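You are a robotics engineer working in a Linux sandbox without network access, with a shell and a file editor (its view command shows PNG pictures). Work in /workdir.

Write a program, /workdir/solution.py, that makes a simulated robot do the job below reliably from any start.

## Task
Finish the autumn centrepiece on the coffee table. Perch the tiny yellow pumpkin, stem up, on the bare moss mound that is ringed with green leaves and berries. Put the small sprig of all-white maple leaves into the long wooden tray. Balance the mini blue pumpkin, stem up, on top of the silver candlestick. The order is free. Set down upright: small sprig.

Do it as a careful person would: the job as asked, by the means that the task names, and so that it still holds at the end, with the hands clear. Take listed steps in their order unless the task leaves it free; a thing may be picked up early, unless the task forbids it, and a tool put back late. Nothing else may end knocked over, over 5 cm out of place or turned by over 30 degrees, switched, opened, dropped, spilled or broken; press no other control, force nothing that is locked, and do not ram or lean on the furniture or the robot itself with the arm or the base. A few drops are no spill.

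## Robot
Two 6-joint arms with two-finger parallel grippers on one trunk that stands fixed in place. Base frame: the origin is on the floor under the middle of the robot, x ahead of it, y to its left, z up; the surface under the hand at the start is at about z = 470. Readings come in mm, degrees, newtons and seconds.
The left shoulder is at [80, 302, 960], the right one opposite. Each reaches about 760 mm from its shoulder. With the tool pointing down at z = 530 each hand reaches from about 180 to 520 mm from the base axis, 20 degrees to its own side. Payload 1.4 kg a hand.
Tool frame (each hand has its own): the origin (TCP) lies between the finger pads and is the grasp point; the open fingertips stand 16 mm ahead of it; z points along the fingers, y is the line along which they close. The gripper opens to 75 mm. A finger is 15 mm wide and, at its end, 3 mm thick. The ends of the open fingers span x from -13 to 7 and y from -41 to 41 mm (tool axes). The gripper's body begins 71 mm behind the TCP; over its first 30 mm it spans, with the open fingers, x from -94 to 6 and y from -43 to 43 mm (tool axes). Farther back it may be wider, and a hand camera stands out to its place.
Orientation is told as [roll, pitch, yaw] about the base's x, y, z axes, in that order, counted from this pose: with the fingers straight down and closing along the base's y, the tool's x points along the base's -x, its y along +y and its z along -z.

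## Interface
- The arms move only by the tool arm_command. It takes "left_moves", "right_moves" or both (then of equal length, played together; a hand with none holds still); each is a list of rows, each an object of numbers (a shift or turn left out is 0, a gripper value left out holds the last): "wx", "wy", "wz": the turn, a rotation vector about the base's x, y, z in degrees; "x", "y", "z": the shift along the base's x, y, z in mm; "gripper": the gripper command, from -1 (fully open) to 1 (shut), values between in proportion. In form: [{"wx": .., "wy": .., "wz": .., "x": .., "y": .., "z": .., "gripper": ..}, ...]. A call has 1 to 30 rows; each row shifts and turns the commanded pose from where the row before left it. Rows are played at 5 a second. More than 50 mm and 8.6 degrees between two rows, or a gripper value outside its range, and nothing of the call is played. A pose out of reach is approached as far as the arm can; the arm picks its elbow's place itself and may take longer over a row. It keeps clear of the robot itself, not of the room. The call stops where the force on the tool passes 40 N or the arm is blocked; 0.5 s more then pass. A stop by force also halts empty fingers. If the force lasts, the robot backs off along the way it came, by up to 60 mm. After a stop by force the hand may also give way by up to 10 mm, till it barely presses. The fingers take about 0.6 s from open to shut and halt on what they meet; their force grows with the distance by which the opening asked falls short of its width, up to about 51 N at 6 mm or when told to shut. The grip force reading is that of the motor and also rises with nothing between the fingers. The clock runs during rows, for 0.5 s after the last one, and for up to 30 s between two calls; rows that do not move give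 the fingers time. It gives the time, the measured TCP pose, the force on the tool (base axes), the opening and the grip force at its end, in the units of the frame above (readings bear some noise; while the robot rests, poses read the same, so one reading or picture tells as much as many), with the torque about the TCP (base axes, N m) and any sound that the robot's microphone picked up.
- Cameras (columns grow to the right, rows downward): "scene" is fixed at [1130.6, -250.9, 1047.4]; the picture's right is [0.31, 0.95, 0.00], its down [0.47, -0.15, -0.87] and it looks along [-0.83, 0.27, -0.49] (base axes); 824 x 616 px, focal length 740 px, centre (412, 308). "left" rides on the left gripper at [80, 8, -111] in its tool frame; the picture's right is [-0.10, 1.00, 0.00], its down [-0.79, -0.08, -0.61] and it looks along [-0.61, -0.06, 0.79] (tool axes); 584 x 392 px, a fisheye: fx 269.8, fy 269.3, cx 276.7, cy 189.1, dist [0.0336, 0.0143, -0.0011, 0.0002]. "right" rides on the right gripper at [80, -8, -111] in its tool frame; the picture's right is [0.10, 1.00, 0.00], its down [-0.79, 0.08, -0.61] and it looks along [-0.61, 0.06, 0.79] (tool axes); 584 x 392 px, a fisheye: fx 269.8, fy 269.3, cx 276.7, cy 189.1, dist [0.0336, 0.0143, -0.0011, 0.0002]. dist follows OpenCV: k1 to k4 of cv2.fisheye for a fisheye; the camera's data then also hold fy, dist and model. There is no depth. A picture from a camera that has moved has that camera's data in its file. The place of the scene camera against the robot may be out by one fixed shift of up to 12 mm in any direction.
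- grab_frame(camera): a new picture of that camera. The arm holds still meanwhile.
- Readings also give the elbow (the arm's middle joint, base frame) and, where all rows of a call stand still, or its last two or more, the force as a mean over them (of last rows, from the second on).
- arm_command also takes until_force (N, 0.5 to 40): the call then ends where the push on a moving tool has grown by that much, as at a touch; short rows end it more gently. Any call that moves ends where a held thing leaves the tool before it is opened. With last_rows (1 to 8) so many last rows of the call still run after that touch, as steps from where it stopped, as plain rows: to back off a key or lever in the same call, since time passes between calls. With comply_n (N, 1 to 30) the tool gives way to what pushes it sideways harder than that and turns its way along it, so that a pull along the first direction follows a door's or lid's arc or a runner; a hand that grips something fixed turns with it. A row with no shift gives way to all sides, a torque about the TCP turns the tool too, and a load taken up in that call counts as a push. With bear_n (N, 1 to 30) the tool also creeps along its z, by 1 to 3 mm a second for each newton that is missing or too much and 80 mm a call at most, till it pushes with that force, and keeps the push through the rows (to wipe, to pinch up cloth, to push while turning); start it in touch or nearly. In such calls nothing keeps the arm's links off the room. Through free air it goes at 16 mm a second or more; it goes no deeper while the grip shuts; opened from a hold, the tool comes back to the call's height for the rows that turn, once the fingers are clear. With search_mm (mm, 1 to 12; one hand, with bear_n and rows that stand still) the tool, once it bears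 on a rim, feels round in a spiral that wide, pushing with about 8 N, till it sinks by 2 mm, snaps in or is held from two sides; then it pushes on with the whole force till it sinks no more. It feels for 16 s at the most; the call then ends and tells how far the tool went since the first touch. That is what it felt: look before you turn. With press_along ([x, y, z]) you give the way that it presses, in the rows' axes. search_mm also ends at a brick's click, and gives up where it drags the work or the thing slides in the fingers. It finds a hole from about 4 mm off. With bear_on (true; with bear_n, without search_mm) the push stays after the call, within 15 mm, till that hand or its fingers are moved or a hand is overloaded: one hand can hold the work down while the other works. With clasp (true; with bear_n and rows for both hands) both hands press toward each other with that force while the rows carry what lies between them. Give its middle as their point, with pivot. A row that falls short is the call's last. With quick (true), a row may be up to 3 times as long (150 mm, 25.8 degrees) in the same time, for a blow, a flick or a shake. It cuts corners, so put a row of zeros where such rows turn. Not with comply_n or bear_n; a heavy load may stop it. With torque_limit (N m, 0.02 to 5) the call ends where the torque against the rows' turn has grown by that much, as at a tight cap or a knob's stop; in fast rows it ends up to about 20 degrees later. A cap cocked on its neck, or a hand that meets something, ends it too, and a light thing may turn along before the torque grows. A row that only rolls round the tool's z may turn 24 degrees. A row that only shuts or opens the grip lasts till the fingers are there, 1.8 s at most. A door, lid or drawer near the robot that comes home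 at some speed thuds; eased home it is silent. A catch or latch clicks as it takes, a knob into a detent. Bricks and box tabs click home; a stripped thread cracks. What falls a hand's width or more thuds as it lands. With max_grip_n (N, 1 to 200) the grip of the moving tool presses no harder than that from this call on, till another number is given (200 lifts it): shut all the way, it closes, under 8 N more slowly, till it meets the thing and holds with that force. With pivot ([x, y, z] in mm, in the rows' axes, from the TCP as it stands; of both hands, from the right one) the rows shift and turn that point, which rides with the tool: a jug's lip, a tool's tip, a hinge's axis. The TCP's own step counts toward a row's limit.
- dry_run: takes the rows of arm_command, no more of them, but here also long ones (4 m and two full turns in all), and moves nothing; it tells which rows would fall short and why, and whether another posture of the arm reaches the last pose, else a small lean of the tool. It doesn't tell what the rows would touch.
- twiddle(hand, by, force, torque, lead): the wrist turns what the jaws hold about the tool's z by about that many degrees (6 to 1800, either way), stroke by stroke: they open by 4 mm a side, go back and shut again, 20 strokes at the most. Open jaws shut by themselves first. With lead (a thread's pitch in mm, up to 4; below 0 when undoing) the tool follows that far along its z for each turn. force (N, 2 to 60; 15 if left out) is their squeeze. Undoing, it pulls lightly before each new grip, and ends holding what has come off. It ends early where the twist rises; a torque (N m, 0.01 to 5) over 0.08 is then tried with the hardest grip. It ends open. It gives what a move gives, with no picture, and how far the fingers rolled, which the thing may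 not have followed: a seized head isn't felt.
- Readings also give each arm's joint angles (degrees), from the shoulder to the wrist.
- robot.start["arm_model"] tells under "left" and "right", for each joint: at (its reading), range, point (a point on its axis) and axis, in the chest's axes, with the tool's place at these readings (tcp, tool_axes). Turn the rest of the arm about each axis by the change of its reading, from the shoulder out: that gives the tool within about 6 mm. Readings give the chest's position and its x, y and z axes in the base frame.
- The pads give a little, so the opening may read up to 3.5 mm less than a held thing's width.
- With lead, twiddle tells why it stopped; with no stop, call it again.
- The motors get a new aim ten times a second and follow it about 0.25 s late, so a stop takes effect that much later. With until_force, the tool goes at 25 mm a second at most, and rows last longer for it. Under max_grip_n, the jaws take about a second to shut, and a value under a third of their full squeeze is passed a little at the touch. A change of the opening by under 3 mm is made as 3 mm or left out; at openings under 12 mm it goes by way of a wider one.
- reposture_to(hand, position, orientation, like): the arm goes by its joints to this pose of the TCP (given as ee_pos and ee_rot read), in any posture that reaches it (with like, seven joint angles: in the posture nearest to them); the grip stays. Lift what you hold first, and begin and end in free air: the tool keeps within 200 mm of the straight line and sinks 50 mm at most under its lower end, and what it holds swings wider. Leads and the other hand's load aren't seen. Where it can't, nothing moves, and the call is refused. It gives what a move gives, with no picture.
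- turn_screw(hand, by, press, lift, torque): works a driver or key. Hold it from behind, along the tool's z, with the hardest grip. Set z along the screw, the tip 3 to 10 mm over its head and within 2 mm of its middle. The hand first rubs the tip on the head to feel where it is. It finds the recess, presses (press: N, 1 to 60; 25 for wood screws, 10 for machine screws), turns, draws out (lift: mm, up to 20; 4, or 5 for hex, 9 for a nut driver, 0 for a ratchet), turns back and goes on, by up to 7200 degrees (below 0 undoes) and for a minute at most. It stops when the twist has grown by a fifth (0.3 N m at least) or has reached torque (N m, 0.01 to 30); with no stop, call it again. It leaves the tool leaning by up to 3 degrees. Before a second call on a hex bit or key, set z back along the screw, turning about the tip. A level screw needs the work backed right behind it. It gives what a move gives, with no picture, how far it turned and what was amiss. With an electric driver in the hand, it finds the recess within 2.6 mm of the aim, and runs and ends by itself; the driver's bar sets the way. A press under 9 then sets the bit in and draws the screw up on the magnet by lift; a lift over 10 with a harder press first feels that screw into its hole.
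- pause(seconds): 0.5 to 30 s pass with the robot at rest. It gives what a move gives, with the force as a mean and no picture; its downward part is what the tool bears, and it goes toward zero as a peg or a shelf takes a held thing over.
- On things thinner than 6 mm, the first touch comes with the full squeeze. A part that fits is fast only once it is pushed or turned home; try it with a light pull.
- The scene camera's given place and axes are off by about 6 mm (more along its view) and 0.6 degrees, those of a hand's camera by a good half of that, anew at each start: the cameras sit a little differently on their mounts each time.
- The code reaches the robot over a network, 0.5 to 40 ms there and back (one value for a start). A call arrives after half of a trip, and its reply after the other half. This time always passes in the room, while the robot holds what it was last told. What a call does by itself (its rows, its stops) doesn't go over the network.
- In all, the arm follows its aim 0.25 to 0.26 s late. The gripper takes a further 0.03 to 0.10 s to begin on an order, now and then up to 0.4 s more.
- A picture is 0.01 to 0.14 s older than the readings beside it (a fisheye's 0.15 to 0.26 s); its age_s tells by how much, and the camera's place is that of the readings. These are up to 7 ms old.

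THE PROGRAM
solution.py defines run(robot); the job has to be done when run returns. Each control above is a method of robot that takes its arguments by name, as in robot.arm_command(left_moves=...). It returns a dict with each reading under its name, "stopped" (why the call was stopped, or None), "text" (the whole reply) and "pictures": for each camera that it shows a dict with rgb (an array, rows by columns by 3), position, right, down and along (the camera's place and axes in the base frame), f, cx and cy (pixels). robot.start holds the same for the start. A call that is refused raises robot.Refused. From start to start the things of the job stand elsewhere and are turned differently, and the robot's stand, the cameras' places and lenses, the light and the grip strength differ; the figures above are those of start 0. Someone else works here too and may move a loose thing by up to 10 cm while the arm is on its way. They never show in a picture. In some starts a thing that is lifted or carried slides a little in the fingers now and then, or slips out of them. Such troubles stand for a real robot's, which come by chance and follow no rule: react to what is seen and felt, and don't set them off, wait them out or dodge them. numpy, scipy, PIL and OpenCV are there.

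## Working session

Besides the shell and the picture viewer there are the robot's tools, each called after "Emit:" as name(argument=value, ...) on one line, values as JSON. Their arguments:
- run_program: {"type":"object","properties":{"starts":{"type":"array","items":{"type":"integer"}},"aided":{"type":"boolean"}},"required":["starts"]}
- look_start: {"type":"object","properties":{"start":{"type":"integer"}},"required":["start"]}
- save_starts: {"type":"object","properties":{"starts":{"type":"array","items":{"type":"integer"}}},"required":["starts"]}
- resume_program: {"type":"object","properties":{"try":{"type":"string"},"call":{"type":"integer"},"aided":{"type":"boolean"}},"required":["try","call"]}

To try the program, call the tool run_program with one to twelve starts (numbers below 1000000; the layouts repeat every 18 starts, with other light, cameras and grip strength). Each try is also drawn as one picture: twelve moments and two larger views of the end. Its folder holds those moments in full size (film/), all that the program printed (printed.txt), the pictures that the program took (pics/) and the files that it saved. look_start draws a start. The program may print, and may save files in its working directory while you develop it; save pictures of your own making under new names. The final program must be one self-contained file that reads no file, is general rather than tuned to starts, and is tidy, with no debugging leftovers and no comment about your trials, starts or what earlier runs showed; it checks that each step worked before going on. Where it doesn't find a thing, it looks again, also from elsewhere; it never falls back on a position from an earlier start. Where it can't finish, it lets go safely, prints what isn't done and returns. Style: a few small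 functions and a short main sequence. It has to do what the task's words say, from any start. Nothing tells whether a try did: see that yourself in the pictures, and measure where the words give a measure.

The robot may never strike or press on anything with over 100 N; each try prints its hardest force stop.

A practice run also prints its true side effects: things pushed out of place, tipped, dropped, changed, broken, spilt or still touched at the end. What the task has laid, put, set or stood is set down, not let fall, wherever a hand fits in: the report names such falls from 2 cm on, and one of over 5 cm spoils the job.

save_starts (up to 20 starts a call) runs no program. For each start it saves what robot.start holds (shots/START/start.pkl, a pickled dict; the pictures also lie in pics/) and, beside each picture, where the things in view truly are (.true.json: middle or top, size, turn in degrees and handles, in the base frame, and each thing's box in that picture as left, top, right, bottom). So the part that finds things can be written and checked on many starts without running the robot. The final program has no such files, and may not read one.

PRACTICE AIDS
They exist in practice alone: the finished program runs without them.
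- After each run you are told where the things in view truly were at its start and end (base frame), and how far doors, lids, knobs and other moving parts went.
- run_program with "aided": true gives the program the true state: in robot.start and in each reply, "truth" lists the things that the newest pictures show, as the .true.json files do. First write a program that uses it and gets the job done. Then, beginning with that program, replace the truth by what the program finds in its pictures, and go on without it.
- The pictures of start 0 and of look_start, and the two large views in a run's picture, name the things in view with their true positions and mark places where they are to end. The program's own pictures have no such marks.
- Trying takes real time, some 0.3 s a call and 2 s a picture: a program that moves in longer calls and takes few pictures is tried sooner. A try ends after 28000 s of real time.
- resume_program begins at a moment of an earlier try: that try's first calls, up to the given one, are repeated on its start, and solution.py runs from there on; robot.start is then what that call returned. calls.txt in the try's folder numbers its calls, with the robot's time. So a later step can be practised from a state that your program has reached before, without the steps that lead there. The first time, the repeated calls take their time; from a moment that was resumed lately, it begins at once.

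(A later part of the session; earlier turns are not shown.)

```bash
cd /workdir; cat src/e_calib.py src/f_routes.py src/g_scene.py
```

```text
# ---------------------------------------------------------------- calibration

# the outline of an open finger as its camera sees it: start, end and the way outward
FINGER_EDGES = [((-3.9, 37.5, 16), (-18.9, 37.5, 0), -Y), ((-18.9, 37.5, 0), (-34.1, 37.5, -25), -Y),
                ((7, 38.9, 13), (7, 44.8, -16), Y), ((7, 44.8, -16), (7, 57.3, -45), Y),
                ((5.1, 37.7, 16), (5.1, 38.7, 16), X + Z)]


def calibrate_mount(arm, views):
    """Find how the camera sits on the hand from the open fingers: they are grey in every view."""
    stack = np.array([view.rgb for view in views])
    fingers = -np.minimum(abs(np.diff(stack, axis=3)).sum(3).mean(0) + 0.5 * stack[..., 1].std(0), 0.45)
    view, everywhere = views[0], np.ones(fingers.shape)

    def outlines(shift):
        arm.mount_error = shift
        view.settle()
        return [traced_edge(view, fingers, *carried(view.hand, np.array([start, end]) * mirror),
                            view.hand[:3, :3] @ (mirror * out), 10, everywhere)
                for start, end, out in FINGER_EDGES for mirror in (np.ones(3), np.array([1, -1, 1]))]

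    outlines(fit(outlines, np.zeros(3), [2, 2, 2.5], (16, 12, 8, 5, 3, 3))[0])


def calibrate_colours(arm, views, tray):
    """Shift the camera's grey toward what the tray's floor tells: the table may lie in another light than the hand."""
    floors = [(view, view.project(tray.floor(8))) for view in views]
    shown = np.vstack([view.value(view.rgb, pixels)[view.value(view.free, pixels) > 0] for view, pixels in floors])
    if len(shown) > 200:
        arm.grey *= (np.median(shown, axis=0) / tray.FLOOR_COLOUR) ** 0.6
        for view in views:
            view.develop()


def calibrate_joints(arms, views, marks, tinted, reaches):
    """Fit the arms' joint errors and the places of the marks, which stand on the table, to all views."""
    usual = [frame([350, 200 * arm.sign, 800]) @ TOOL_DOWN for arm in arms]
    images = [[tinted(mark, view) for mark in marks] for view in views]
    poses = [mark.pose @ frame((TABLE_HEIGHT - mark.pose[2, 3]) * Z) for mark in marks]

    def outlines(x):
        for arm, pose, error in zip(arms, usual, x[:12].reshape(2, 6)):
            arm.joint_errors = arm.angles(nudged(pose, error)) - arm.angles(pose)
        for mark, pose, shift in zip(marks, poses, x[14:].reshape(-1, 2)):
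            mark.pose = frame([*shift, x[12]]) @ pose @ turn(x[13] * Z)
        for view in views:
            view.settle()
        return [part for view, row in zip(views, images) for mark, image in zip(marks, row)
                for part in mark.outlines(view, image, mark.pose)]

    spread = 2 * [1.5, 1.5, 1.5, 2.5, 2.5, 2.5] + [0.5, 5] + [50, 50] * len(marks)
    guess = np.zeros(len(spread))
    guess[:12] = np.ravel([change_between(pose, arm.linkage(arm.angles(pose) + arm.joint_errors)[0])
                           for arm, pose in zip(arms, usual)])
    x, match = fit(outlines, 0 * guess, spread, reaches, guess)
    outlines(x)
    return match


# ---------------------------------------------------------------- routes

JOINT_RANGES = np.array([[-140, 140], [-80, 114], [20, 155], [-84, 84], [-84, 84], [-114, 114]])
CROSSBAR_MIDDLE, CROSSBAR_HALF, COLUMN_RADIUS = np.array([20, 0, 826]), np.array([140, 420, 31]), 85

# balls (x, y, z, radius) that fill a finger, from its pad on, and the rest of the hand
FINGER_BALLS = np.array([[x, radius, z, radius] for z, back, radius in [(13, -10, 3), (0, -16, 4), (-16, -26, 6),
                                                                        (-34, -38, 9), (-54, -48, 13)]
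                         for x in np.linspace(7 - radius, back, 3)])
BODY_BALLS = np.array([[x, y, -90, 21] for x in (-12, -44, -76) for y in (-50, -17, 17, 50)]
                      + [[80, 0, -111, 22], [45, 0, -125, 22], [-44, 0, -130, 48], [-44, 0, -170, 50]])


def ease(arm, pose):
    """The arm's least margin to its joint limits (degrees) and to the robot's trunk (mm)."""
    angles = arm.angles(pose)
    margin = min((angles - JOINT_RANGES[:, 0]).min(), (JOINT_RANGES[:, 1] - angles).min())
    if margin < 0:
        return margin
    joints = arm.linkage(angles)[1]
    parts = np.vstack([joints[2:4].mean(0), joints[3:5], carried(pose, [[80, 0, -111], [-44, 0, -90], [0, 0, 0]])])
    to_crossbar = np.linalg.norm(np.maximum(abs(parts - CROSSBAR_MIDDLE) - CROSSBAR_HALF, 0), axis=1)
    to_column = np.hypot(parts[:, 0], parts[:, 1]) - COLUMN_RADIUS
    return min(margin, (np.minimum(to_crossbar, to_column) - [50, 70, 65, 40, 80, 50]).min())


def balls_for(opening, load=np.empty((0, 3))):
    """Balls that fill the hand and its load, in the tool frame."""
    finger = FINGER_BALLS + [0, opening / 2, 0, 0]
    return np.vstack([finger, finger * [1, -1, 1, 1], BODY_BALLS, np.c_[load, np.zeros(len(load))]])


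def hand_balls(arm):
    return balls_for(arm.opening, carried(arm.hold, arm.load.cloud)) if arm.load else balls_for(arm.opening)


def gaps(obstacles, pose, balls):
    """The room round each ball. The table is flat and well known, so it may be passed closer."""
    centres = carried(pose, balls[:, :3])
    above_table = centres[:, 2] - balls[:, 3] - TABLE_HEIGHT
    return np.minimum(obstacles.query(centres, distance_upper_bound=100)[0] - balls[:, 3], 3 * above_table + 12)


def swing(arm, start, end):
    """Poses on the way from start to end if the joints turn evenly."""
    first, last = arm.angles(start), arm.angles(end)
    count = int(np.max(abs(last - first) / [3, 3, 4, 5, 5, 5])) + 2
    return [arm.linkage(angles)[0] for angles in np.linspace(first, last, count)[1:]]


def way_up(arm, pose, height):
    """Poses from a pose up to a height, stepping forward where the robot's crossbar is in the way."""
    way, least = [pose], min(ease(arm, pose), 0) - 3
    while way[-1][2, 3] < height - 1 and way[-1][0, 3] < pose[0, 3] + 100:
        higher = raised(way[-1], min(height - way[-1][2, 3], 20))
        way.append(higher if ease(arm, higher) > least else frame(15 * X) @ way[-1])
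    return way


def travel(arm, goal, obstacles):
    """Go up, across and down to the goal: with a load as low as leaves room, without one high."""
    start, balls, best, least = arm.pose, hand_balls(arm), None, 20
    ends = [(end[:2, 3], gaps(obstacles, end, balls).min()) for end in (start, goal)]
    for height in TABLE_HEIGHT + (np.r_[0:330:25] if arm.load else np.r_[200:330:25, 175:0:-25]):
        up, down = way_up(arm, start, height), way_up(arm, goal, height)[::-1]
        route = up + up[-1:] + swing(arm, up[-1], down[0]) + down
        lack = max(min(35, *(room - 3 + 0.3 * np.linalg.norm(pose[:2, 3] - end) for end, room in ends))
                   - gaps(obstacles, pose, balls).min() for pose in route)
        if lack < least and min(ease(arm, pose) for pose in route) > min(ease(arm, start), 0) - 5:
            best, least = route, lack - 2
        if least < 0:
            break
    if not best:
        raise Trouble(f"there is no free way for the {arm.side} arm")
    arm.follow(best)


# ---------------------------------------------------------------- the scene

# x, y, z, yaw and tilt of the left hand; the right one mirrors them
LOOKOUTS = [(330, 430, 750, 15, -6), (320, 200, 740, -10, -6), (360, -10, 730, -35, 12),
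            (470, 130, 700, -25, 32), (430, 230, 700, 30, 25), (450, 380, 700, -35, 20)]
LOOKOUT_CHANGES = [(0, 0, 0, 0, 0), (20, -40, 0, 15, 0), (10, 40, 0, -15, 5)]
PARKING = (290, 480, 800, 20, 0)


def table_edge(views):
    """The x at which the table's colour begins."""
    ways, across = np.arange(100, 450, 5), np.arange(-300, 301, 10)
    rows = lattice(ways, across, [TABLE_HEIGHT]).reshape(len(ways), len(across), 3)
    return ways[np.argmax(colour_share(views, TABLE_COLOURS, rows) > 0.5)]


class Scene:
    """The two arms and what they know of the table."""

    def __init__(self, robot):
        self.arms = [Arm(robot, side) for side in ("left", "right")]
        self.tray, self.sprig = Tray(), Sprig()
        self.yellow = Pumpkin("yellow pumpkin", "yellow", (0.3, 1.0, -1.3), 25.4, 39, 8, 10)
        self.blue = Pumpkin("blue pumpkin", "blue", (-1.5, 0.5, 1.0), 29.0, 45, 12, 14)
        self.candlestick = Thing("candlestick", ["pale"], None, [[(43.7, 0), (43.7, 3)], [(20.8, 140)]],
                                 [(28, 14)] + [(15, height) for height in range(24, 140, 9)])
        self.mound = Mound()
        self.loose = [self.sprig, self.yellow, self.blue, self.candlestick]
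        self.jobs = [(self.sprig, None), (self.yellow, self.mound), (self.blue, self.candlestick)]
        self.fixed, self.edge, self.rounds = np.zeros((1, 3)), None, 0

    def obstacles(self, *but):
        but += tuple(arm.load for arm in self.arms)
        return cKDTree(np.vstack([self.fixed] + [carried(thing.pose, thing.cloud)
                                                 for thing in (*self.loose, self.mound) if thing not in but]))

    def go(self, arm, x, y, z, yaw, tilt):
        """Bring the hand to a lookout, or as far above it as leaves good room."""
        goal, obstacles = frame([x, y * arm.sign, z]) @ leaning(yaw * arm.sign, tilt), self.obstacles()
        while gaps(obstacles, goal, hand_balls(arm)).min() < 45:
            goal = raised(goal, 10)
        travel(arm, goal, obstacles)

    def make_way(self, arm):
        """Park the other arm."""
        for other in self.arms:
            if other is not arm and distance(other.pose, frame(np.multiply(PARKING[:3], [1, other.sign, 1]))) > 40:
                self.go(other, *PARKING)

    def tour(self, arm):
        """Views of the table from all lookouts of one arm; each round takes them from a little elsewhere."""
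        self.make_way(arm)
        views = []
        for lookout in LOOKOUTS:
            self.go(arm, *np.add(lookout, LOOKOUT_CHANGES[self.rounds % len(LOOKOUT_CHANGES)]))
            views.append(arm.look())
            if arm.load:
                views[-1].hide(carried(views[-1].hand @ arm.hold, arm.load.cloud))
        return views

    def places(self):
        """Where a loose thing could be: on the table, on the tray's floor or on its support."""
        table = lattice(np.arange(150, 820, 8), np.arange(-680, 680, 8), [TABLE_HEIGHT])
        floor = self.tray.floor(8)
        floor = floor[self.obstacles(*self.loose).query(floor + 22 * Z)[0] > 15]
        tops = [support.top + lattice([-8, 0, 8], [-8, 0, 8], [0]) for support in (self.mound, self.candlestick)]
        return np.vstack([table[self.tray.depth(table) < -15], floor, *tops])

    def table_spots(self, thing):
        """Free spots on the table between its near edge and the tray."""
        table = lattice(np.arange(max(self.edge + 55, 270), 480, 10), np.arange(-200, 201, 10), [TABLE_HEIGHT])
        return roomiest(table[self.tray.depth(table) < 0], self.obstacles(thing), 45, 8)

    def tray_spots(self, thing):
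        return roomiest(self.tray.floor(5), self.obstacles(thing), 42, 6)

    def held(self, thing):
        return any(arm.load is thing for arm in self.arms)

    def in_place(self, thing, support):
        """Set down there by the hand, and still seen there upright."""
        if not (thing.placed and thing.found) or thing.tipped:
            return False
        if support:
            return np.linalg.norm(thing.place - support.top) < 22
        return self.tray.depth(thing.place) > 25 and thing.place[2] < TABLE_HEIGHT + 25

    def open_jobs(self):
        """First that of a thing in a hand, last those that have often gone wrong."""
        return sorted((job for job in self.jobs if not self.in_place(*job)),
                      key=lambda job: (not self.held(job[0]), job[0].attempts // 3))

    def look_round(self):
        """Look at the table with both hands and find the things anew."""
        views = [view for arm in self.arms[::-1] for view in self.tour(arm)]
        self.rounds += 1
        self.understand(views)

    def understand(self, views):
        if self.edge is None:
            self.calibrate(views)
            self.map_tray(views)
            self.edge = table_edge(views)
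        for thing, support in self.jobs:
            if not self.held(thing):
                thing.find(views, self.places())
            if support and not self.in_place(thing, support):
                support.find(views, self.tray.floor(6) if support is self.mound else self.places())

    def calibrate(self, views):
        own_views = {arm: [view for view in views if view.arm is arm] for arm in self.arms}
        for arm in self.arms:
            calibrate_mount(arm, own_views[arm])
        for view in views:
            view.settle()
        if not self.tray.search(views):
            raise Trouble("the tray was not found")
        calibrate_joints(self.arms, views, [self.tray], lambda _, view: cv2.GaussianBlur(
            1 - sum(view.colours[colour] for colour in TABLE_COLOURS), (0, 0), 3), (30, 24, 16, 10, 8))
        for arm in self.arms:
            calibrate_colours(arm, own_views[arm], self.tray)
        for reaches in [(16, 16, 12, 10, 7), (10, 7, 5, 3)]:
            marks = [self.tray] + [thing for thing in self.loose[1:] if thing.find(views, self.places())]
            match = calibrate_joints(self.arms, views, marks, lambda mark, view: mark.tinted(view), reaches)
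        if match < 0.5:
            raise Trouble("the hands' pictures do not agree")

    def map_tray(self, views):
        if not self.mound.find(views, self.tray.floor(6)):
            raise Trouble("the moss mound was not found")
        outward = unit((self.mound.place - self.tray.pose[:3, 3]) * [1, 1, 0])
        self.mound.pose = frame(self.mound.place, np.array([np.cross(outward, Z), outward, Z]).T)
        contents = self.tray.map(views)
        round_mound = contents - self.mound.place
        self.fixed = contents[(np.hypot(*round_mound.T[:2]) > 95) | (round_mound[:, 2] < 45)]
```

```bash
cd /workdir; cat src/h_plan.py src/i_job.py
```

```text
# ---------------------------------------------------------------- planning

STANDOFF, LIFT = 70, 55

# an arm, its grip on a thing, and the stances in which it has to hold the thing, from first to last
Way = namedtuple("Way", "cost arm grip stances")


def effort(arm, pose, obstacles, balls):
    """How awkward it is to come to a pose and leave it; infinite if the arm can't."""
    angles = arm.angles(pose)
    if (angles < JOINT_RANGES[:, 0]).any() or (angles > JOINT_RANGES[:, 1]).any():
        return np.inf
    poses = [pose, backed(pose, STANDOFF / 2), backed(pose, STANDOFF), raised(pose, LIFT)]
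    margin = min(ease(arm, pose) for pose in poses)
    room = min(gaps(obstacles, pose, balls).min() for pose in poses)
    if margin < 1 or room < -6:
        return np.inf
    return max(15 - margin, 0) ** 2 / 15 + (max(22 - room, 0) / 9) ** 3 + np.square(angles[4:] / [15, 28]).sum()


def efforts(way, thing, stances, obstacles, shut):
    """The cost of a way if it goes on to each of the stances, to take the thing or with the fingers shut on it."""
    grip, balls = thing.seated(way.grip) if shut else way.grip, balls_for(thing.opening)
    return way.cost + np.array([effort(way.arm, stance @ grip, obstacles, balls) for stance in stances])


def crowding(thing, stances, obstacles):
    """A cost for each of the stances, by how near the thing's overhang comes to anything on its way down."""
    swept = np.vstack([thing.overhang + height * Z for height in np.linspace(0, LIFT, 4)])
    room = np.array([obstacles.query(carried(stance, swept))[0].min(initial=32) for stance in stances])
    return ((32 - room) / 9) ** 3


def extended(ways, thing, stances, obstacles, shut=True, surcharge=0):
    """Those of the ways that can go on to one of the stances, each with its handiest one added."""
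    surcharge = surcharge + shut * crowding(thing, stances, obstacles)
    priced = [(way, efforts(way, thing, stances, obstacles, shut) + surcharge) for way in ways]
    return [way._replace(cost=costs.min(), stances=[*way.stances, stances[costs.argmin()]])
            for way, costs in priced if np.isfinite(costs).any()]


def roomiest(spots, obstacles, room, count):
    """Up to count of the spots that have the room round them, the freest first and well apart."""
    low = obstacles.data[obstacles.data[:, 2] < TABLE_HEIGHT + 80]
    free = cKDTree(low[:, :2]).query(spots[:, :2])[0]
    chosen = []
    for spot, gap in sorted(zip(spots, free), key=lambda entry: -entry[1]):
        if gap > room and len(chosen) < count and all(np.linalg.norm(spot - other) > 45 for other in chosen):
            chosen.append(spot)
    return chosen


def plan(scene, thing, goals):
    """The best way to take the thing, unless it is held, and to bring it to one of the goals.

    Where no arm reaches both well, the way ends on a spot of the table from which another one leads on.
    """
    obstacles = scene.obstacles(thing)
    holds = [Way(drawback + 5 * thing.tried.count((arm, grip.tolist())), arm, grip, [])
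             for arm in scene.arms for grip, drawback in thing.grips()]
    takes = ([Way(0, arm, np.linalg.inv(arm.hold), []) for arm in scene.arms if arm.load is thing]
             or extended(holds, thing, thing.stances(), obstacles, shut=False))
    ways = extended(takes, thing, goals, obstacles)
    if not any(way.cost < 40 for way in ways):
        deliveries = extended(holds, thing, goals, obstacles)
        for spot in scene.table_spots(thing) if takes and deliveries else []:
            stops = stances_at([spot], thing.attitude())
            onward = np.min([efforts(way, thing, stops, obstacles, shut=False) for way in deliveries], axis=0)
            ways += extended(takes, thing, stops, obstacles, surcharge=20 + (min(onward) if thing.round else onward))
    if not ways:
        raise Trouble(f"no arm can bring the {thing.name} to its place")
    return min(ways, key=lambda way: way.cost)


# ---------------------------------------------------------------- the job

ROUNDS = 10


def look_at_load(arm):
    """See how a pumpkin sits in the hand now; gives the view with the load left out."""
    thing, view = arm.load, arm.look()
    thing.pose = view.hand @ arm.hold
    if isinstance(thing, Pumpkin):
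        thing.track([view], reach=(0, 4, 16), spread=(0.02, 2, 3))
    arm.hold = np.linalg.inv(view.hand) @ thing.pose
    view.hide(carried(thing.pose, thing.cloud))
    return view


def pick_up(scene, thing, way):
    arm, grip, thing.pose = way.arm, way.grip, way.stances[0]
    thing.tried.append((arm, grip.tolist()))
    scene.make_way(arm)
    travel(arm, backed(thing.pose @ grip, STANDOFF), scene.obstacles())
    arm.grip(thing.opening)
    views = []
    for gap in (STANDOFF * 0.7, STANDOFF * 0.3, 0):
        views.append(arm.look())
        thing.track(views)
        arm.move(backed(thing.pose @ grip, gap), step=8)
    thing.track(views + [arm.look()])
    arm.edge_to(thing.pose @ grip)
    grip = thing.seated(np.linalg.inv(thing.pose) @ arm.pose)
    arm.grip(0, thing.force)
    if not 0.55 * thing.width < arm.opening < thing.width + 8:
        raise Trouble(f"the fingers missed the {thing.name}")
    arm.load, arm.hold = thing, np.linalg.inv(grip)
    thing.lifted, thing.placed = True, False
    arm.follow(line(arm.pose, raised(arm.pose, 25), step=8), tolerance=40)
    look_at_load(arm)


def set_down(scene, arm, stance, support=None):
    thing = arm.load

    def target(height):
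        foot = support.top if support else stance[:3, 3]
        return frame(foot + height * Z, stance[:3, :3]) @ np.linalg.inv(arm.hold)

    scene.make_way(arm)
    travel(arm, target(LIFT), scene.obstacles())
    views = []
    for height in (40, 25, 11):
        views.append(look_at_load(arm))
        if support:
            support.track(views)
        arm.move(target(height), step=5)
    look_at_load(arm)
    arm.touch_down(target(0))
    thing.pose, thing.placed, arm.load = upright(arm.pose @ arm.hold), True, None
    arm.grip(arm.opening + thing.release)
    arm.move(backed(arm.pose, STANDOFF), step=7)
    arm.grip(thing.opening)


def bring(scene, thing, support):
    """Take the thing onto its support, or without one into the tray. If it lies tipped over, stand it up first."""
    thing.attempts += 1
    for _ in range(4):
        for needed in (thing, support or thing):
            if not needed.found:
                raise Trouble(f"the {needed.name} was not found")
        if thing.tipped:
            goals = stances_at(scene.table_spots(thing), thing.attitude(righting=True))
        else:
            goals = support.perches() if support else stances_at(scene.tray_spots(thing))
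        if not scene.held(thing):
            pick_up(scene, thing, plan(scene, thing, goals))
        way = plan(scene, thing, goals)
        direct = any(way.stances[-1] is goal for goal in goals)
        set_down(scene, way.arm, way.stances[-1], support if direct else None)
        if thing.tipped:
            raise Trouble(f"the {thing.name} had fallen over and has to be looked at again")
        thing.track([way.arm.look()])
        if scene.in_place(thing, support):
            return
    raise Trouble(f"the {thing.name} does not stay in its place")


def put_aside(scene, arm):
    """Set the load down on any free spot of the table."""
    way = plan(scene, arm.load, stances_at(scene.table_spots(arm.load), arm.load.attitude()))
    set_down(scene, arm, way.stances[-1])


def back_off(arm):
    """Open an empty hand and lift the hand clear of everything."""
    if not arm.load and arm.opening < 15:
        arm.grip(15)
    arm.follow(way_up(arm, arm.pose, TABLE_HEIGHT + 260))


def attempt(step, *arguments):
    """Tells whether the step worked."""
    try:
        step(*arguments)
    except Trouble as trouble:
        print(f"Trouble: {trouble}.")
        return False
    return True


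def run(robot):
    scene = Scene(robot)
    for _ in range(ROUNDS):
        if attempt(scene.look_round):
            if not scene.open_jobs():
                break
            for thing, support in scene.open_jobs():
                if not attempt(bring, scene, thing, support):
                    break
        for arm in scene.arms:
            attempt(back_off, arm)
    for arm in scene.arms:
        if arm.load:
            attempt(put_aside, scene, arm)
        attempt(scene.go, arm, *PARKING)
    for thing, support in scene.open_jobs():
        print(f"Not done: the {thing.name} is not {f'on the {support.name}' if support else 'in the tray'}.")
```

Emit:
run_program(starts=[2022,2023])

```text
start 2022: the program ran to its end; ended at 279 s after 161 calls; force stops 0; side effects: none; picture: runs/025_start2022/film.png
truly, at the start (base frame, mm): tiny yellow pumpkin middle [366.0, 237.0, 494.0], turned -132.0 degrees; moss mound with leaves and berries middle [634.0, 169.0, 538.0], turned -90.0 degrees; white leaf pick middle [337.0, 71.0, 530.0], turned 116.0 degrees; centre tray top [636.0, -115.0, 478.0], turned -90.0 degrees; mini pumpkin middle [456.0, -82.0, 500.0], turned -38.0 degrees; candlestick middle [333.0, -184.0, 540.0], turned 118.0 degrees; large acorn middle [555.0, 139.0, 491.0], turned 53.0 degrees; pine cone middle [567.0, 85.0, 502.0], turned -90.0 degrees; pine cone middle [566.0, 198.0, 502.0], turned 160.0 degrees; small mint pumpkin middle [634.0, -248.0, 567.0], turned -90.0 degrees; pine cone middle [556.0, -159.0, 497.0], turned -40.0 degrees; pine cone middle [567.0, -201.0, 502.0], turned 10.0 degrees; pine cone middle [557.0, -86.0, 499.0], turned -90.0 degrees; pearl pumpkin middle [624.0, -126.0, 548.0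], turned -90.0 degrees
truly, at the end (base frame, mm): tiny yellow pumpkin middle [640.0, 161.0, 568.0], turned -124.0 degrees; moss mound with leaves and berries middle [634.0, 169.0, 538.0], turned -90.0 degrees; white leaf pick middle [619.0, -365.0, 538.0], turned 3.0 degrees; centre tray top [636.0, -115.0, 478.0], turned -90.0 degrees; mini pumpkin middle [331.0, -184.0, 640.0], turned -38.0 degrees; candlestick middle [333.0, -184.0, 540.0], turned 118.0 degrees; pine cone middle [575.0, -420.0, 502.0], turned 110.0 degrees; large acorn middle [559.0, -362.0, 491.0], turned 127.0 degrees; pine cone middle [570.0, -300.0, 502.0], turned 60.0 degrees

start 2023: the program ran to its end; ended at 271 s after 154 calls; force stops 0; side effects: none; picture: runs/025_start2023/film.png
truly, at the start (base frame, mm): tiny yellow pumpkin middle [429.0, 336.0, 494.0], turned -94.0 degrees; moss mound with leaves and berries middle [629.0, 308.0, 538.0], turned -90.0 degrees; white leaf pick middle [338.0, 189.0, 530.0], turned 86.0 degrees; mini pumpkin middle [362.0, 38.0, 500.0], turned -19.0 degrees; candlestick middle [433.0, -166.0, 540.0], turned -115.0 degrees; small mint pumpkin middle [629.0, -109.0, 567.0], turned -90.0 degrees; large acorn middle [550.0, 278.0, 491.0], turned 53.0 degrees; pine cone middle [562.0, 224.0, 502.0], turned -90.0 degrees; pine cone middle [562.0, -61.0, 502.0], turned 10.0 degrees; pine cone middle [551.0, -20.0, 497.0], turned -40.0 degrees; pine cone middle [561.0, 337.0, 502.0], turned 160.0 degrees; pine cone middle [565.0, -161.0, 502.0], turned 60.0 degrees; pearl pumpkin middle [619.0, 14.0, 548.0], turned -90.0 degrees; pine cone middle [552.0, 53.0, 499.0], turned -90.0 degrees; pine cone middle [565.0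, 94.0, 502.0], turned -40.0 degrees; large acorn middle [554.0, -223.0, 491.0], turned 127.0 degrees
truly, at the end (base frame, mm): tiny yellow pumpkin middle [631.0, 299.0, 568.0], turned -135.0 degrees; moss mound with leaves and berries middle [629.0, 308.0, 538.0], turned -90.0 degrees; white leaf pick middle [608.0, -234.0, 538.0], turned 12.0 degrees; mini pumpkin middle [428.0, -166.0, 640.0], turned -60.0 degrees; candlestick middle [433.0, -166.0, 540.0], turned -115.0 degrees; pine cone middle [561.0, 337.0, 502.0], turned 160.0 degrees; large acorn middle [550.0, 278.0, 491.0], turned 53.0 degrees
```

```bash
cd /workdir; grep -h "sank\|TROUBLE\|off by\|STOPPED\|SOUND" runs/025_start*/notes.txt; cat dev/t_td.py | head -40
```

```text
58   sank [ -0.8  -0.3 -11.   -0.2   0.1  -0.2] foot [ 618.7 -368.   477.9] [1.0, -0.7, 2.0] [ -2.3  85.9  42.6  18.5 -11.9 -18.5]
63    off by 7.4 {} 19
88    off by 5.4 {} 1
92   sank [ -1.    0.2 -10.8   0.   -0.5  -0.2] foot [644.6 156.4 539.8] [7.6, -1.6, -3.5] [-11.3  94.5  30.8   5.  -12.1  16.2]
94    off by 5.1 {'tolerance': 12} 11
97    off by 9.5 {} 22
113    off by 5.2 {'tolerance': 12} 3
128   sank [  0.3   0.5 -13.5  -0.1   0.1  -0.2] foot [ 329.8 -183.6  609.5] [0.6, 0.5, -0.3] [ 23.2  48.2 116.7 -11.   -0.5   3.3]
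2    off by 5.3 {} 22
42    off by 5.3 {} 36
53   sank [-0.3 -0.3 -5.4 -0.1 -0.2 -0. ] foot [ 616.6 -220.7  479.2] [8.2, 2.2, -2.4] [ 13.3  88.4  38.   22.6 -13.9 -12.9]
58    off by 6.6 {} 23
84   sank [-0.4 -0.4 -9.5 -0.1 -0.1 -0.2] foot [628.9 303.8 543.8] [5.0, 1.2, -3.0] [  3.9  90.   37.9  10.1 -18.   30. ]
86    off by 10.6 {'tolerance': 12} 10
89    off by 11.0 {} 19
121   sank [  1.7   0.8 -18.4   0.1  -0.3  -0.1] foot [ 432.9 -159.6  602.7] [-0.6, 0.2, 0.8] [20.7 56.9 87.9  9.7 -0.2  0.5]
141    off by 6.8 {} 9
from lib import *
import re
R=[]
for d in sorted(glob.glob('/workdir/runs/0*_start*')):
    run=d.split('/')[-1]
    if run[:3] not in sys.argv[1].split(',') or not os.path.exists(d+'/log.pkl'): continue
    N=open(d+'/notes.txt').read().split('\n');L=pickle.load(open(d+'/log.pkl','rb'));last=None;top=None
    for l in N:
        if '> set_down' in l: what=' '.join(l.split()[3:-1]) or 'floor';side=l.split()[-1]
        if '> touch_down' in l: k0=int(l.split()[0])
        if ' sank ' in l:
            k1=int(l.split()[0]);st=[x for n,_,x in L[:k0+1] if n!='grab_frame'][-1]
            C=[np.array([sum(q.get(c,0) for q in L[k][1][side+'_moves']) for c in 'xyz']) for k in range(k0+1,k1+2)]
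            P=[np.array(st[side+'_ee_pos'])]+[np.array(L[k][2][side+'_ee_pos']) for k in range(k0+1,k1+2)]
            F=[np.array(st[side+'_ft_force'])]+[np.array(L[k][2][side+'_ft_force']) for k in range(k0+1,k1+2)]
            R.append((run,what,side,np.array(C),np.array(P),np.array(F),L[k1][2][side+'_joint angles']))
pickle.dump(R,open('/tmp/td_'+sys.argv[1][:3]+'.pkl','wb'))
```

Emit:
run_program(starts=[2024,2025,2026,2027,2028,2029,2030,2031,2032,2033])

```text
start 2024: the program ran to its end; ended at 350 s after 193 calls; force stops 0; side effects: none; picture: runs/026_start2024/film.png
truly, at the start (base frame, mm): tiny yellow pumpkin middle [365.0, 165.0, 494.0], turned -44.0 degrees; moss mound with leaves and berries middle [529.0, 29.0, 538.0], turned -90.0 degrees; white leaf pick middle [346.0, -132.0, 530.0], turned -106.0 degrees; mini pumpkin middle [369.0, -263.0, 500.0], turned 58.0 degrees; candlestick middle [247.0, -286.0, 540.0], turned -164.0 degrees; small mint pumpkin middle [529.0, -388.0, 567.0], turned -90.0 degrees; pearl pumpkin middle [519.0, -266.0, 548.0], turned -90.0 degrees; pine cone middle [462.0, -341.0, 502.0], turned 10.0 degrees; pine cone middle [451.0, -299.0, 497.0], turned -40.0 degrees; low moss mound with white leaves middle [539.0, -386.0, 541.0], turned -90.0 degrees; pine cone middle [452.0, -226.0, 499.0], turned -90.0 degrees; pine cone middle [465.0, -440.0, 502.0], turned 60.0 degrees; pine cone middle [465.0, -185.0, 502.0], turned -40.0 degrees; centrepiece tray middle [531.0, -255.0, 492.0], turned -90.0 degrees; pine cone middle [461.0, 58.0, 502.0], turned 160.0 degrees; pine cone middle [602.0, -317.0, 502.0], turned -150.0 degrees
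truly, at the end (base frame, mm): tiny yellow pumpkin middle [535.0, 20.0, 568.0], turned -46.0 degrees; moss mound with leaves and berries middle [529.0, 28.0, 538.0], turned -90.0 degrees; white leaf pick middle [526.0, -117.0, 538.0], turned 163.0 degrees; centre tray top [531.0, -255.0, 478.0], turned -90.0 degrees; mini pumpkin middle [249.0, -286.0, 640.0], turned 153.0 degrees; candlestick middle [247.0, -286.0, 540.0], turned -164.0 degrees; large acorn middle [454.0, -502.0, 491.0], turned 127.0 degrees; pine cone middle [465.0, -440.0, 502.0], turned 60.0 degrees; small mint pumpkin middle [529.0, -388.0, 567.0], turned -90.0 degrees; pine cone middle [470.0, -560.0, 502.0], turned 110.0 degrees; pine cone middle [462.0, -341.0, 502.0], turned 10.0 degrees; pine cone middle [451.0, -299.0, 497.0], turned -40.0 degrees; low moss mound with white leaves middle [539.0, -386.0, 541.0], turned -90.0 degrees; pearl pumpkin middle [524.0, -267.0, 548.0], turned -90.0 degrees; pine cone middle [452.0, -226.0, 499.0], turned -90.0 degrees; pine cone middle [598.0, -565.0, 502.0], turned -50.0 degrees
Trouble: the white sprig is not where it should be.

start 2025: the program ran to its end; ended at 273 s after 154 calls; force stops 0; side effects: none; picture: runs/026_start2025/film.png
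truly, at the start (base frame, mm): tiny yellow pumpkin middle [383.0, 289.0, 494.0], turned 144.0 degrees; moss mound with leaves and berries middle [679.0, 218.0, 538.0], turned -90.0 degrees; white leaf pick middle [416.0, 172.0, 530.0], turned 92.0 degrees; centre tray top [681.0, -66.0, 478.0], turned -90.0 degrees; mini pumpkin middle [408.0, 32.0, 500.0], turned 140.0 degrees; candlestick middle [388.0, -247.0, 540.0], turned -126.0 degrees; pine cone middle [601.0, -110.0, 497.0], turned -40.0 degrees; pine cone middle [602.0, -37.0, 499.0], turned -90.0 degrees; pine cone middle [612.0, -151.0, 502.0], turned 10.0 degrees; pine cone middle [615.0, 4.0, 502.0], turned -40.0 degrees; pearl pumpkin middle [669.0, -76.0, 548.0], turned -90.0 degrees; small mint pumpkin middle [679.0, -199.0, 567.0], turned -90.0 degrees; pine cone middle [615.0, -251.0, 502.0], turned 60.0 degrees; pine cone middle [611.0, 247.0, 502.0], turned 160.0 degrees; large acorn middle [600.0, 188.0, 491.0], turned 53.0 degrees; centrepiece tray middle [681.0, -66.0, 492.0], turned -90.0 degrees
truly, at the end (base frame, mm): tiny yellow pumpkin middle [683.0, 209.0, 568.0], turned 163.0 degrees; moss mound with leaves and berries middle [679.0, 218.0, 538.0], turned -90.0 degrees; white leaf pick middle [677.0, -315.0, 538.0], turned 5.0 degrees; centre tray top [681.0, -66.0, 478.0], turned -90.0 degrees; mini pumpkin middle [393.0, -248.0, 640.0], turned 109.0 degrees; candlestick middle [388.0, -247.0, 540.0], turned -126.0 degrees

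start 2026: the program ran to its end; ended at 271 s after 157 calls; force stops 0; side effects: none; picture: runs/026_start2026/film.png
truly, at the start (base frame, mm): tiny yellow pumpkin middle [359.0, 284.0, 494.0], turned -87.0 degrees; moss mound with leaves and berries middle [612.0, 219.0, 538.0], turned -90.0 degrees; white leaf pick middle [335.0, 149.0, 530.0], turned 75.0 degrees; centre tray top [614.0, -65.0, 478.0], turned -90.0 degrees; mini pumpkin middle [345.0, -105.0, 500.0], turned 67.0 degrees; candlestick middle [351.0, -283.0, 540.0], turned 34.0 degrees; pine cone middle [534.0, -109.0, 497.0], turned -40.0 degrees; small mint pumpkin middle [612.0, -198.0, 567.0], turned -90.0 degrees; pearl pumpkin middle [602.0, -75.0, 548.0], turned -90.0 degrees; pine cone middle [535.0, -36.0, 499.0], turned -90.0 degrees; pine cone middle [545.0, -150.0, 502.0], turned 10.0 degrees; pine cone middle [548.0, 5.0, 502.0], turned -40.0 degrees; large acorn middle [533.0, 189.0, 491.0], turned 53.0 degrees; pine cone middle [544.0, 248.0, 502.0], turned 160.0 degrees; pine cone middle [545.0, 135.0, 502.0], turned -90.0 degrees; pine cone middle [548.0, -250.0, 502.0], turned 60.0 degrees
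truly, at the end (base frame, mm): tiny yellow pumpkin middle [620.0, 210.0, 568.0], turned -99.0 degrees; moss mound with leaves and berries middle [612.0, 219.0, 538.0], turned -90.0 degrees; white leaf pick middle [600.0, -313.0, 538.0], turned 2.0 degrees; centre tray top [614.0, -65.0, 478.0], turned -90.0 degrees; mini pumpkin middle [353.0, -283.0, 640.0], turned 41.0 degrees; candlestick middle [351.0, -283.0, 540.0], turned 34.0 degrees; pine cone middle [553.0, -370.0, 502.0], turned 110.0 degrees; large acorn middle [537.0, -312.0, 491.0], turned 127.0 degrees

start 2027: the program ran to its end; ended at 252 s after 151 calls; force stops 0; side effects: none; picture: runs/026_start2027/film.png
truly, at the start (base frame, mm): tiny yellow pumpkin middle [256.0, 435.0, 494.0], turned -25.0 degrees; moss mound with leaves and berries middle [529.0, 433.0, 538.0], turned -90.0 degrees; white leaf pick middle [296.0, 324.0, 530.0], turned -16.0 degrees; centre tray top [531.0, 149.0, 478.0], turned -90.0 degrees; mini pumpkin middle [301.0, 167.0, 500.0], turned 175.0 degrees; candlestick middle [298.0, -43.0, 540.0], turned 127.0 degrees; small mint pumpkin middle [529.0, 16.0, 567.0], turned -90.0 degrees; pine cone middle [462.0, 64.0, 502.0], turned 10.0 degrees; pine cone middle [451.0, 105.0, 497.0], turned -40.0 degrees; pine cone middle [465.0, -36.0, 502.0], turned 60.0 degrees; large acorn middle [454.0, -98.0, 491.0], turned 127.0 degrees; pearl pumpkin middle [519.0, 139.0, 548.0], turned -90.0 degrees; pine cone middle [452.0, 178.0, 499.0], turned -90.0 degrees; large acorn middle [450.0, 403.0, 491.0], turned 53.0 degrees; low moss mound with white leaves middle [539.0, 18.0, 541.0], turned -90.0 degrees; pine cone middle [461.0, 462.0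, 502.0], turned 160.0 degrees
truly, at the end (base frame, mm): tiny yellow pumpkin middle [534.0, 425.0, 568.0], turned -146.0 degrees; moss mound with leaves and berries middle [529.0, 433.0, 538.0], turned -90.0 degrees; white leaf pick middle [513.0, 285.0, 538.0], turned -7.0 degrees; centre tray top [531.0, 149.0, 478.0], turned -90.0 degrees; mini pumpkin middle [299.0, -44.0, 640.0], turned 146.0 degrees; candlestick middle [298.0, -43.0, 540.0], turned 127.0 degrees; pine cone middle [461.0, 462.0, 502.0], turned 160.0 degrees; large acorn middle [450.0, 403.0, 491.0], turned 53.0 degrees; pine cone middle [462.0, 349.0, 502.0], turned -90.0 degrees; pine cone middle [606.0, 466.0, 502.0], turned 50.0 degrees; pine cone middle [465.0, 219.0, 502.0], turned -40.0 degrees

start 2028: the program ran to its end; ended at 267 s after 155 calls; force stops 0; side effects: none; picture: runs/026_start2028/film.png
truly, at the start (base frame, mm): tiny yellow pumpkin middle [391.0, 307.0, 494.0], turned -62.0 degrees; moss mound with leaves and berries middle [546.0, 219.0, 538.0], turned -90.0 degrees; white leaf pick middle [344.0, 37.0, 530.0], turned -156.0 degrees; centre tray top [548.0, -65.0, 478.0], turned -90.0 degrees; mini pumpkin middle [337.0, -103.0, 500.0], turned -70.0 degrees; candlestick middle [327.0, -321.0, 540.0], turned 98.0 degrees; small mint pumpkin middle [546.0, -198.0, 567.0], turned -90.0 degrees; pine cone middle [479.0, -151.0, 502.0], turned 10.0 degrees; pine cone middle [468.0, -109.0, 497.0], turned -40.0 degrees; pearl pumpkin middle [536.0, -76.0, 548.0], turned -90.0 degrees; pine cone middle [469.0, -36.0, 499.0], turned -90.0 degrees; pine cone middle [482.0, -250.0, 502.0], turned 60.0 degrees; low moss mound with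 white leaves middle [556.0, -196.0, 541.0], turned -90.0 degrees; pine cone middle [482.0, 5.0, 502.0], turned -40.0 degrees; large acorn middle [471.0, -312.0, 491.0], turned 127.0 degrees; pine cone middle [479.0, 135.0, 502.0], turned -90.0 degrees
truly, at the end (base frame, mm): tiny yellow pumpkin middle [553.0, 210.0, 568.0], turned -92.0 degrees; moss mound with leaves and berries middle [546.0, 219.0, 538.0], turned -90.0 degrees; white leaf pick middle [543.0, -316.0, 538.0], turned 122.0 degrees; centre tray top [548.0, -65.0, 478.0], turned -90.0 degrees; mini pumpkin middle [328.0, -322.0, 640.0], turned -140.0 degrees; candlestick middle [327.0, -321.0, 540.0], turned 98.0 degrees; pine cone middle [487.0, -370.0, 502.0], turned 110.0 degrees; large acorn middle [471.0, -312.0, 491.0], turned 127.0 degrees; pine cone middle [478.0, 248.0, 502.0], turned 160.0 degrees; pine cone middle [482.0, -250.0, 502.0], turned 60.0 degrees; large acorn middle [467.0, 189.0, 491.0], turned 53.0 degrees

start 2029: the program ran to its end; ended at 261 s after 149 calls; force stops 0; side effects: none; picture: runs/026_start2029/film.png
truly, at the start (base frame, mm): tiny yellow pumpkin middle [383.0, 394.0, 494.0], turned 58.0 degrees; moss mound with leaves and berries middle [616.0, 269.0, 538.0], turned -90.0 degrees; white leaf pick middle [367.0, 41.0, 530.0], turned 53.0 degrees; mini pumpkin middle [333.0, -90.0, 500.0], turned 41.0 degrees; candlestick middle [410.0, -220.0, 540.0], turned 139.0 degrees; pine cone middle [548.0, 298.0, 502.0], turned 160.0 degrees; large acorn middle [537.0, 239.0, 491.0], turned 53.0 degrees; pine cone middle [549.0, 185.0, 502.0], turned -90.0 degrees; small mint pumpkin middle [616.0, -148.0, 567.0], turned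 -90.0 degrees; pine cone middle [538.0, -59.0, 497.0], turned -40.0 degrees; pine cone middle [549.0, -100.0, 502.0], turned 10.0 degrees; pearl pumpkin middle [606.0, -25.0, 548.0], turned -90.0 degrees; pine cone middle [539.0, 14.0, 499.0], turned -90.0 degrees; pine cone middle [552.0, 55.0, 502.0], turned -40.0 degrees; pine cone middle [552.0, -200.0, 502.0], turned 60.0 degrees; low moss mound with white leaves middle [626.0, -146.0, 541.0], turned -90.0 degrees
truly, at the end (base frame, mm): tiny yellow pumpkin middle [620.0, 257.0, 568.0], turned 8.0 degrees; moss mound with leaves and berries middle [616.0, 268.0, 538.0], turned -89.0 degrees; white leaf pick middle [602.0, -263.0, 538.0], turned 3.0 degrees; mini pumpkin middle [411.0, -220.0, 640.0], turned 10.0 degrees; candlestick middle [410.0, -220.0, 540.0], turned 138.0 degrees; pine cone middle [557.0, -320.0, 502.0], turned 110.0 degrees; pine cone middle [548.0, 298.0, 502.0], turned 160.0 degrees

start 2030: the program ran to its end; ended at 273 s after 157 calls; force stops 0; side effects: none; picture: runs/026_start2030/film.png
truly, at the start (base frame, mm): tiny yellow pumpkin middle [268.0, 26.0, 494.0], turned -43.0 degrees; moss mound with leaves and berries middle [579.0, 20.0, 538.0], turned -90.0 degrees; white leaf pick middle [326.0, -161.0, 530.0], turned 42.0 degrees; mini pumpkin middle [299.0, -287.0, 500.0], turned -119.0 degrees; candlestick middle [345.0, -427.0, 540.0], turned -38.0 degrees; pine cone middle [501.0, -308.0, 497.0], turned -40.0 degrees; pine cone middle [502.0, -235.0, 499.0], turned -90.0 degrees; pine cone middle [512.0, -350.0, 502.0], turned 10.0 degrees; small mint pumpkin middle [579.0, -397.0, 567.0], turned -90.0 degrees; pearl pumpkin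 middle [569.0, -275.0, 548.0], turned -90.0 degrees; pine cone middle [515.0, -194.0, 502.0], turned -40.0 degrees; large acorn middle [500.0, -10.0, 491.0], turned 53.0 degrees; pine cone middle [512.0, -64.0, 502.0], turned -90.0 degrees; pine cone middle [511.0, 49.0, 502.0], turned 160.0 degrees; pine cone middle [515.0, -449.0, 502.0], turned 60.0 degrees
truly, at the end (base frame, mm): tiny yellow pumpkin middle [589.0, 11.0, 568.0], turned 14.0 degrees; moss mound with leaves and berries middle [579.0, 20.0, 538.0], turned -90.0 degrees; white leaf pick middle [560.0, -137.0, 538.0], turned 43.0 degrees; mini pumpkin middle [341.0, -429.0, 640.0], turned -143.0 degrees; candlestick middle [345.0, -427.0, 540.0], turned -38.0 degrees; large acorn middle [504.0, -511.0, 491.0], turned 127.0 degrees; pine cone middle [515.0, -449.0, 502.0], turned 60.0 degrees; small mint pumpkin middle [579.0, -397.0, 567.0], turned -90.0 degrees; pine cone middle [520.0, -569.0, 502.0], turned 110.0 degrees; pine cone middle [512.0, -350.0, 502.0], turned 10.0 degrees; pine cone middle [501.0, -308.0, 497.0], turned -40.0 degrees; low moss mound with white leaves middle [589.0, -395.0, 541.0], turned -90.0 degrees; pearl pumpkin middle [569.0, -275.0, 548.0], turned -90.0 degrees; pine cone middle [502.0, -235.0, 499.0], turned -90.0 degrees

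start 2031: the program ran to its end; ended at 265 s after 159 calls; force stops 0; side effects: none; picture: runs/026_start2031/film.png
truly, at the start (base frame, mm): tiny yellow pumpkin middle [333.0, 208.0, 494.0], turned -160.0 degrees; moss mound with leaves and berries middle [629.0, 295.0, 538.0], turned -90.0 degrees; white leaf pick middle [438.0, 255.0, 530.0], turned -80.0 degrees; mini pumpkin middle [453.0, -110.0, 500.0], turned -169.0 degrees; candlestick middle [412.0, -214.0, 540.0], turned 94.0 degrees; small mint pumpkin middle [629.0, -122.0, 567.0], turned -90.0 degrees; pine cone middle [562.0, -74.0, 502.0], turned 10.0 degrees; pine cone middle [551.0, -33.0, 497.0], turned -40.0 degrees; large acorn middle [550.0, 265.0, 491.0], turned 53.0 degrees; pine cone middle [562.0, 211.0, 502.0], turned -90.0 degrees; pearl pumpkin middle [619.0, 1.0, 548.0], turned -90.0 degrees; pine cone middle [561.0, 324.0, 502.0], turned 160.0 degrees; pine cone middle [565.0, -174.0, 502.0], turned 60.0 degrees; pine cone middle [552.0, 40.0, 499.0], turned -90.0 degrees; pine cone middle [565.0, 81.0, 502.0], turned -40.0 degrees; large acorn middle [554.0, -236.0, 491.0], turned 127.0 degrees
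truly, at the end (base frame, mm): tiny yellow pumpkin middle [635.0, 288.0, 568.0], turned -128.0 degrees; moss mound with leaves and berries middle [629.0, 294.0, 538.0], turned -90.0 degrees; white leaf pick middle [618.0, 143.0, 538.0], turned 4.0 degrees; mini pumpkin middle [407.0, -217.0, 640.0], turned 172.0 degrees; candlestick middle [412.0, -214.0, 540.0], turned 94.0 degrees; pine cone middle [570.0, -294.0, 502.0], turned 110.0 degrees; pine cone middle [561.0, 324.0, 502.0], turned 160.0 degrees

start 2032: the program ran to its end; ended at 464 s after 256 calls; force stops 0; side effects: none; picture: runs/026_start2032/film.png
truly, at the start (base frame, mm): tiny yellow pumpkin middle [245.0, 371.0, 494.0], turned 65.0 degrees; moss mound with leaves and berries middle [529.0, 414.0, 538.0], turned -90.0 degrees; white leaf pick middle [344.0, 351.0, 530.0], turned 78.0 degrees; centre tray top [531.0, 130.0, 478.0], turned -90.0 degrees; mini pumpkin middle [353.0, 173.0, 500.0], turned 36.0 degrees; candlestick middle [237.0, 25.0, 540.0], turned -50.0 degrees; pine cone middle [451.0, 86.0, 497.0], turned -40.0 degrees; pine cone middle [462.0, 44.0, 502.0], turned 10.0 degrees; small mint pumpkin middle [529.0, -3.0, 567.0], turned -90.0 degrees; pine cone middle [465.0, -55.0, 502.0], turned 60.0 degrees; pine cone middle [452.0, 159.0, 499.0], turned -90.0 degrees; pearl pumpkin middle [519.0, 119.0, 548.0], turned -90.0 degrees; large acorn middle [454.0, -117.0, 491.0], turned 127.0 degrees; pine cone middle [465.0, 200.0, 502.0], turned -40.0 degrees; low moss mound with white leaves middle [539.0, -1.0, 541.0], turned -90.0 degrees; pine cone middle [461.0, 443.0, 502.0], turned 160.0 degrees
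truly, at the end (base frame, mm): tiny yellow pumpkin middle [533.0, 411.0, 568.0], turned -17.0 degrees; moss mound with leaves and berries middle [530.0, 414.0, 538.0], turned -90.0 degrees; white leaf pick middle [509.0, 266.0, 538.0], turned 12.0 degrees; centre tray top [531.0, 130.0, 478.0], turned -90.0 degrees; mini pumpkin middle [234.0, 27.0, 640.0], turned -3.0 degrees; candlestick middle [237.0, 25.0, 540.0], turned -50.0 degrees; pine cone middle [461.0, 443.0, 502.0], turned 160.0 degrees; large acorn middle [450.0, 384.0, 491.0], turned 53.0 degrees; pine cone middle [462.0, 330.0, 502.0], turned -90.0 degrees; pine cone middle [607.0, 447.0, 502.0], turned 50.0 degrees; pine cone middle [465.0, 200.0, 502.0], turned -40.0 degrees
Trouble: the moss mound is not where it should be.
Trouble: the moss mound is not where it should be.
Trouble: the moss mound is not where it should be.

start 2033: the program ran to its end; ended at 253 s after 152 calls; force stops 0; side effects: none; picture: runs/026_start2033/film.png
truly, at the start (base frame, mm): tiny yellow pumpkin middle [296.0, 446.0, 494.0], turned 163.0 degrees; moss mound with leaves and berries middle [579.0, 396.0, 538.0], turned -90.0 degrees; white leaf pick middle [329.0, 314.0, 530.0], turned 7.0 degrees; centre tray top [581.0, 112.0, 478.0], turned -90.0 degrees; mini pumpkin middle [277.0, 132.0, 500.0], turned 174.0 degrees; candlestick middle [297.0, 16.0, 540.0], turned 121.0 degrees; large acorn middle [500.0, 366.0, 491.0], turned 53.0 degrees; pine cone middle [512.0, 312.0, 502.0], turned -90.0 degrees; pine cone middle [511.0, 425.0, 502.0], turned 160.0 degrees; pine cone middle [515.0, 182.0, 502.0], turned -40.0 degrees; small mint pumpkin middle [579.0, -21.0, 567.0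], turned -90.0 degrees; pine cone middle [512.0, 27.0, 502.0], turned 10.0 degrees; pine cone middle [501.0, 68.0, 497.0], turned -40.0 degrees; pine cone middle [502.0, 141.0, 499.0], turned -90.0 degrees; pine cone middle [515.0, -73.0, 502.0], turned 60.0 degrees; large acorn middle [504.0, -135.0, 491.0], turned 127.0 degrees
truly, at the end (base frame, mm): tiny yellow pumpkin middle [586.0, 387.0, 568.0], turned 83.0 degrees; moss mound with leaves and berries middle [579.0, 396.0, 538.0], turned -90.0 degrees; white leaf pick middle [562.0, 244.0, 538.0], turned 3.0 degrees; centre tray top [581.0, 112.0, 478.0], turned -90.0 degrees; mini pumpkin middle [296.0, 13.0, 640.0], turned 168.0 degrees; candlestick middle [297.0, 16.0, 540.0], turned 121.0 degrees; pine cone middle [511.0, 425.0, 502.0], turned 160.0 degrees; large acorn middle [500.0, 366.0, 491.0], turned 53.0 degrees; pine cone middle [512.0, 312.0, 502.0], turned -90.0 degrees
```

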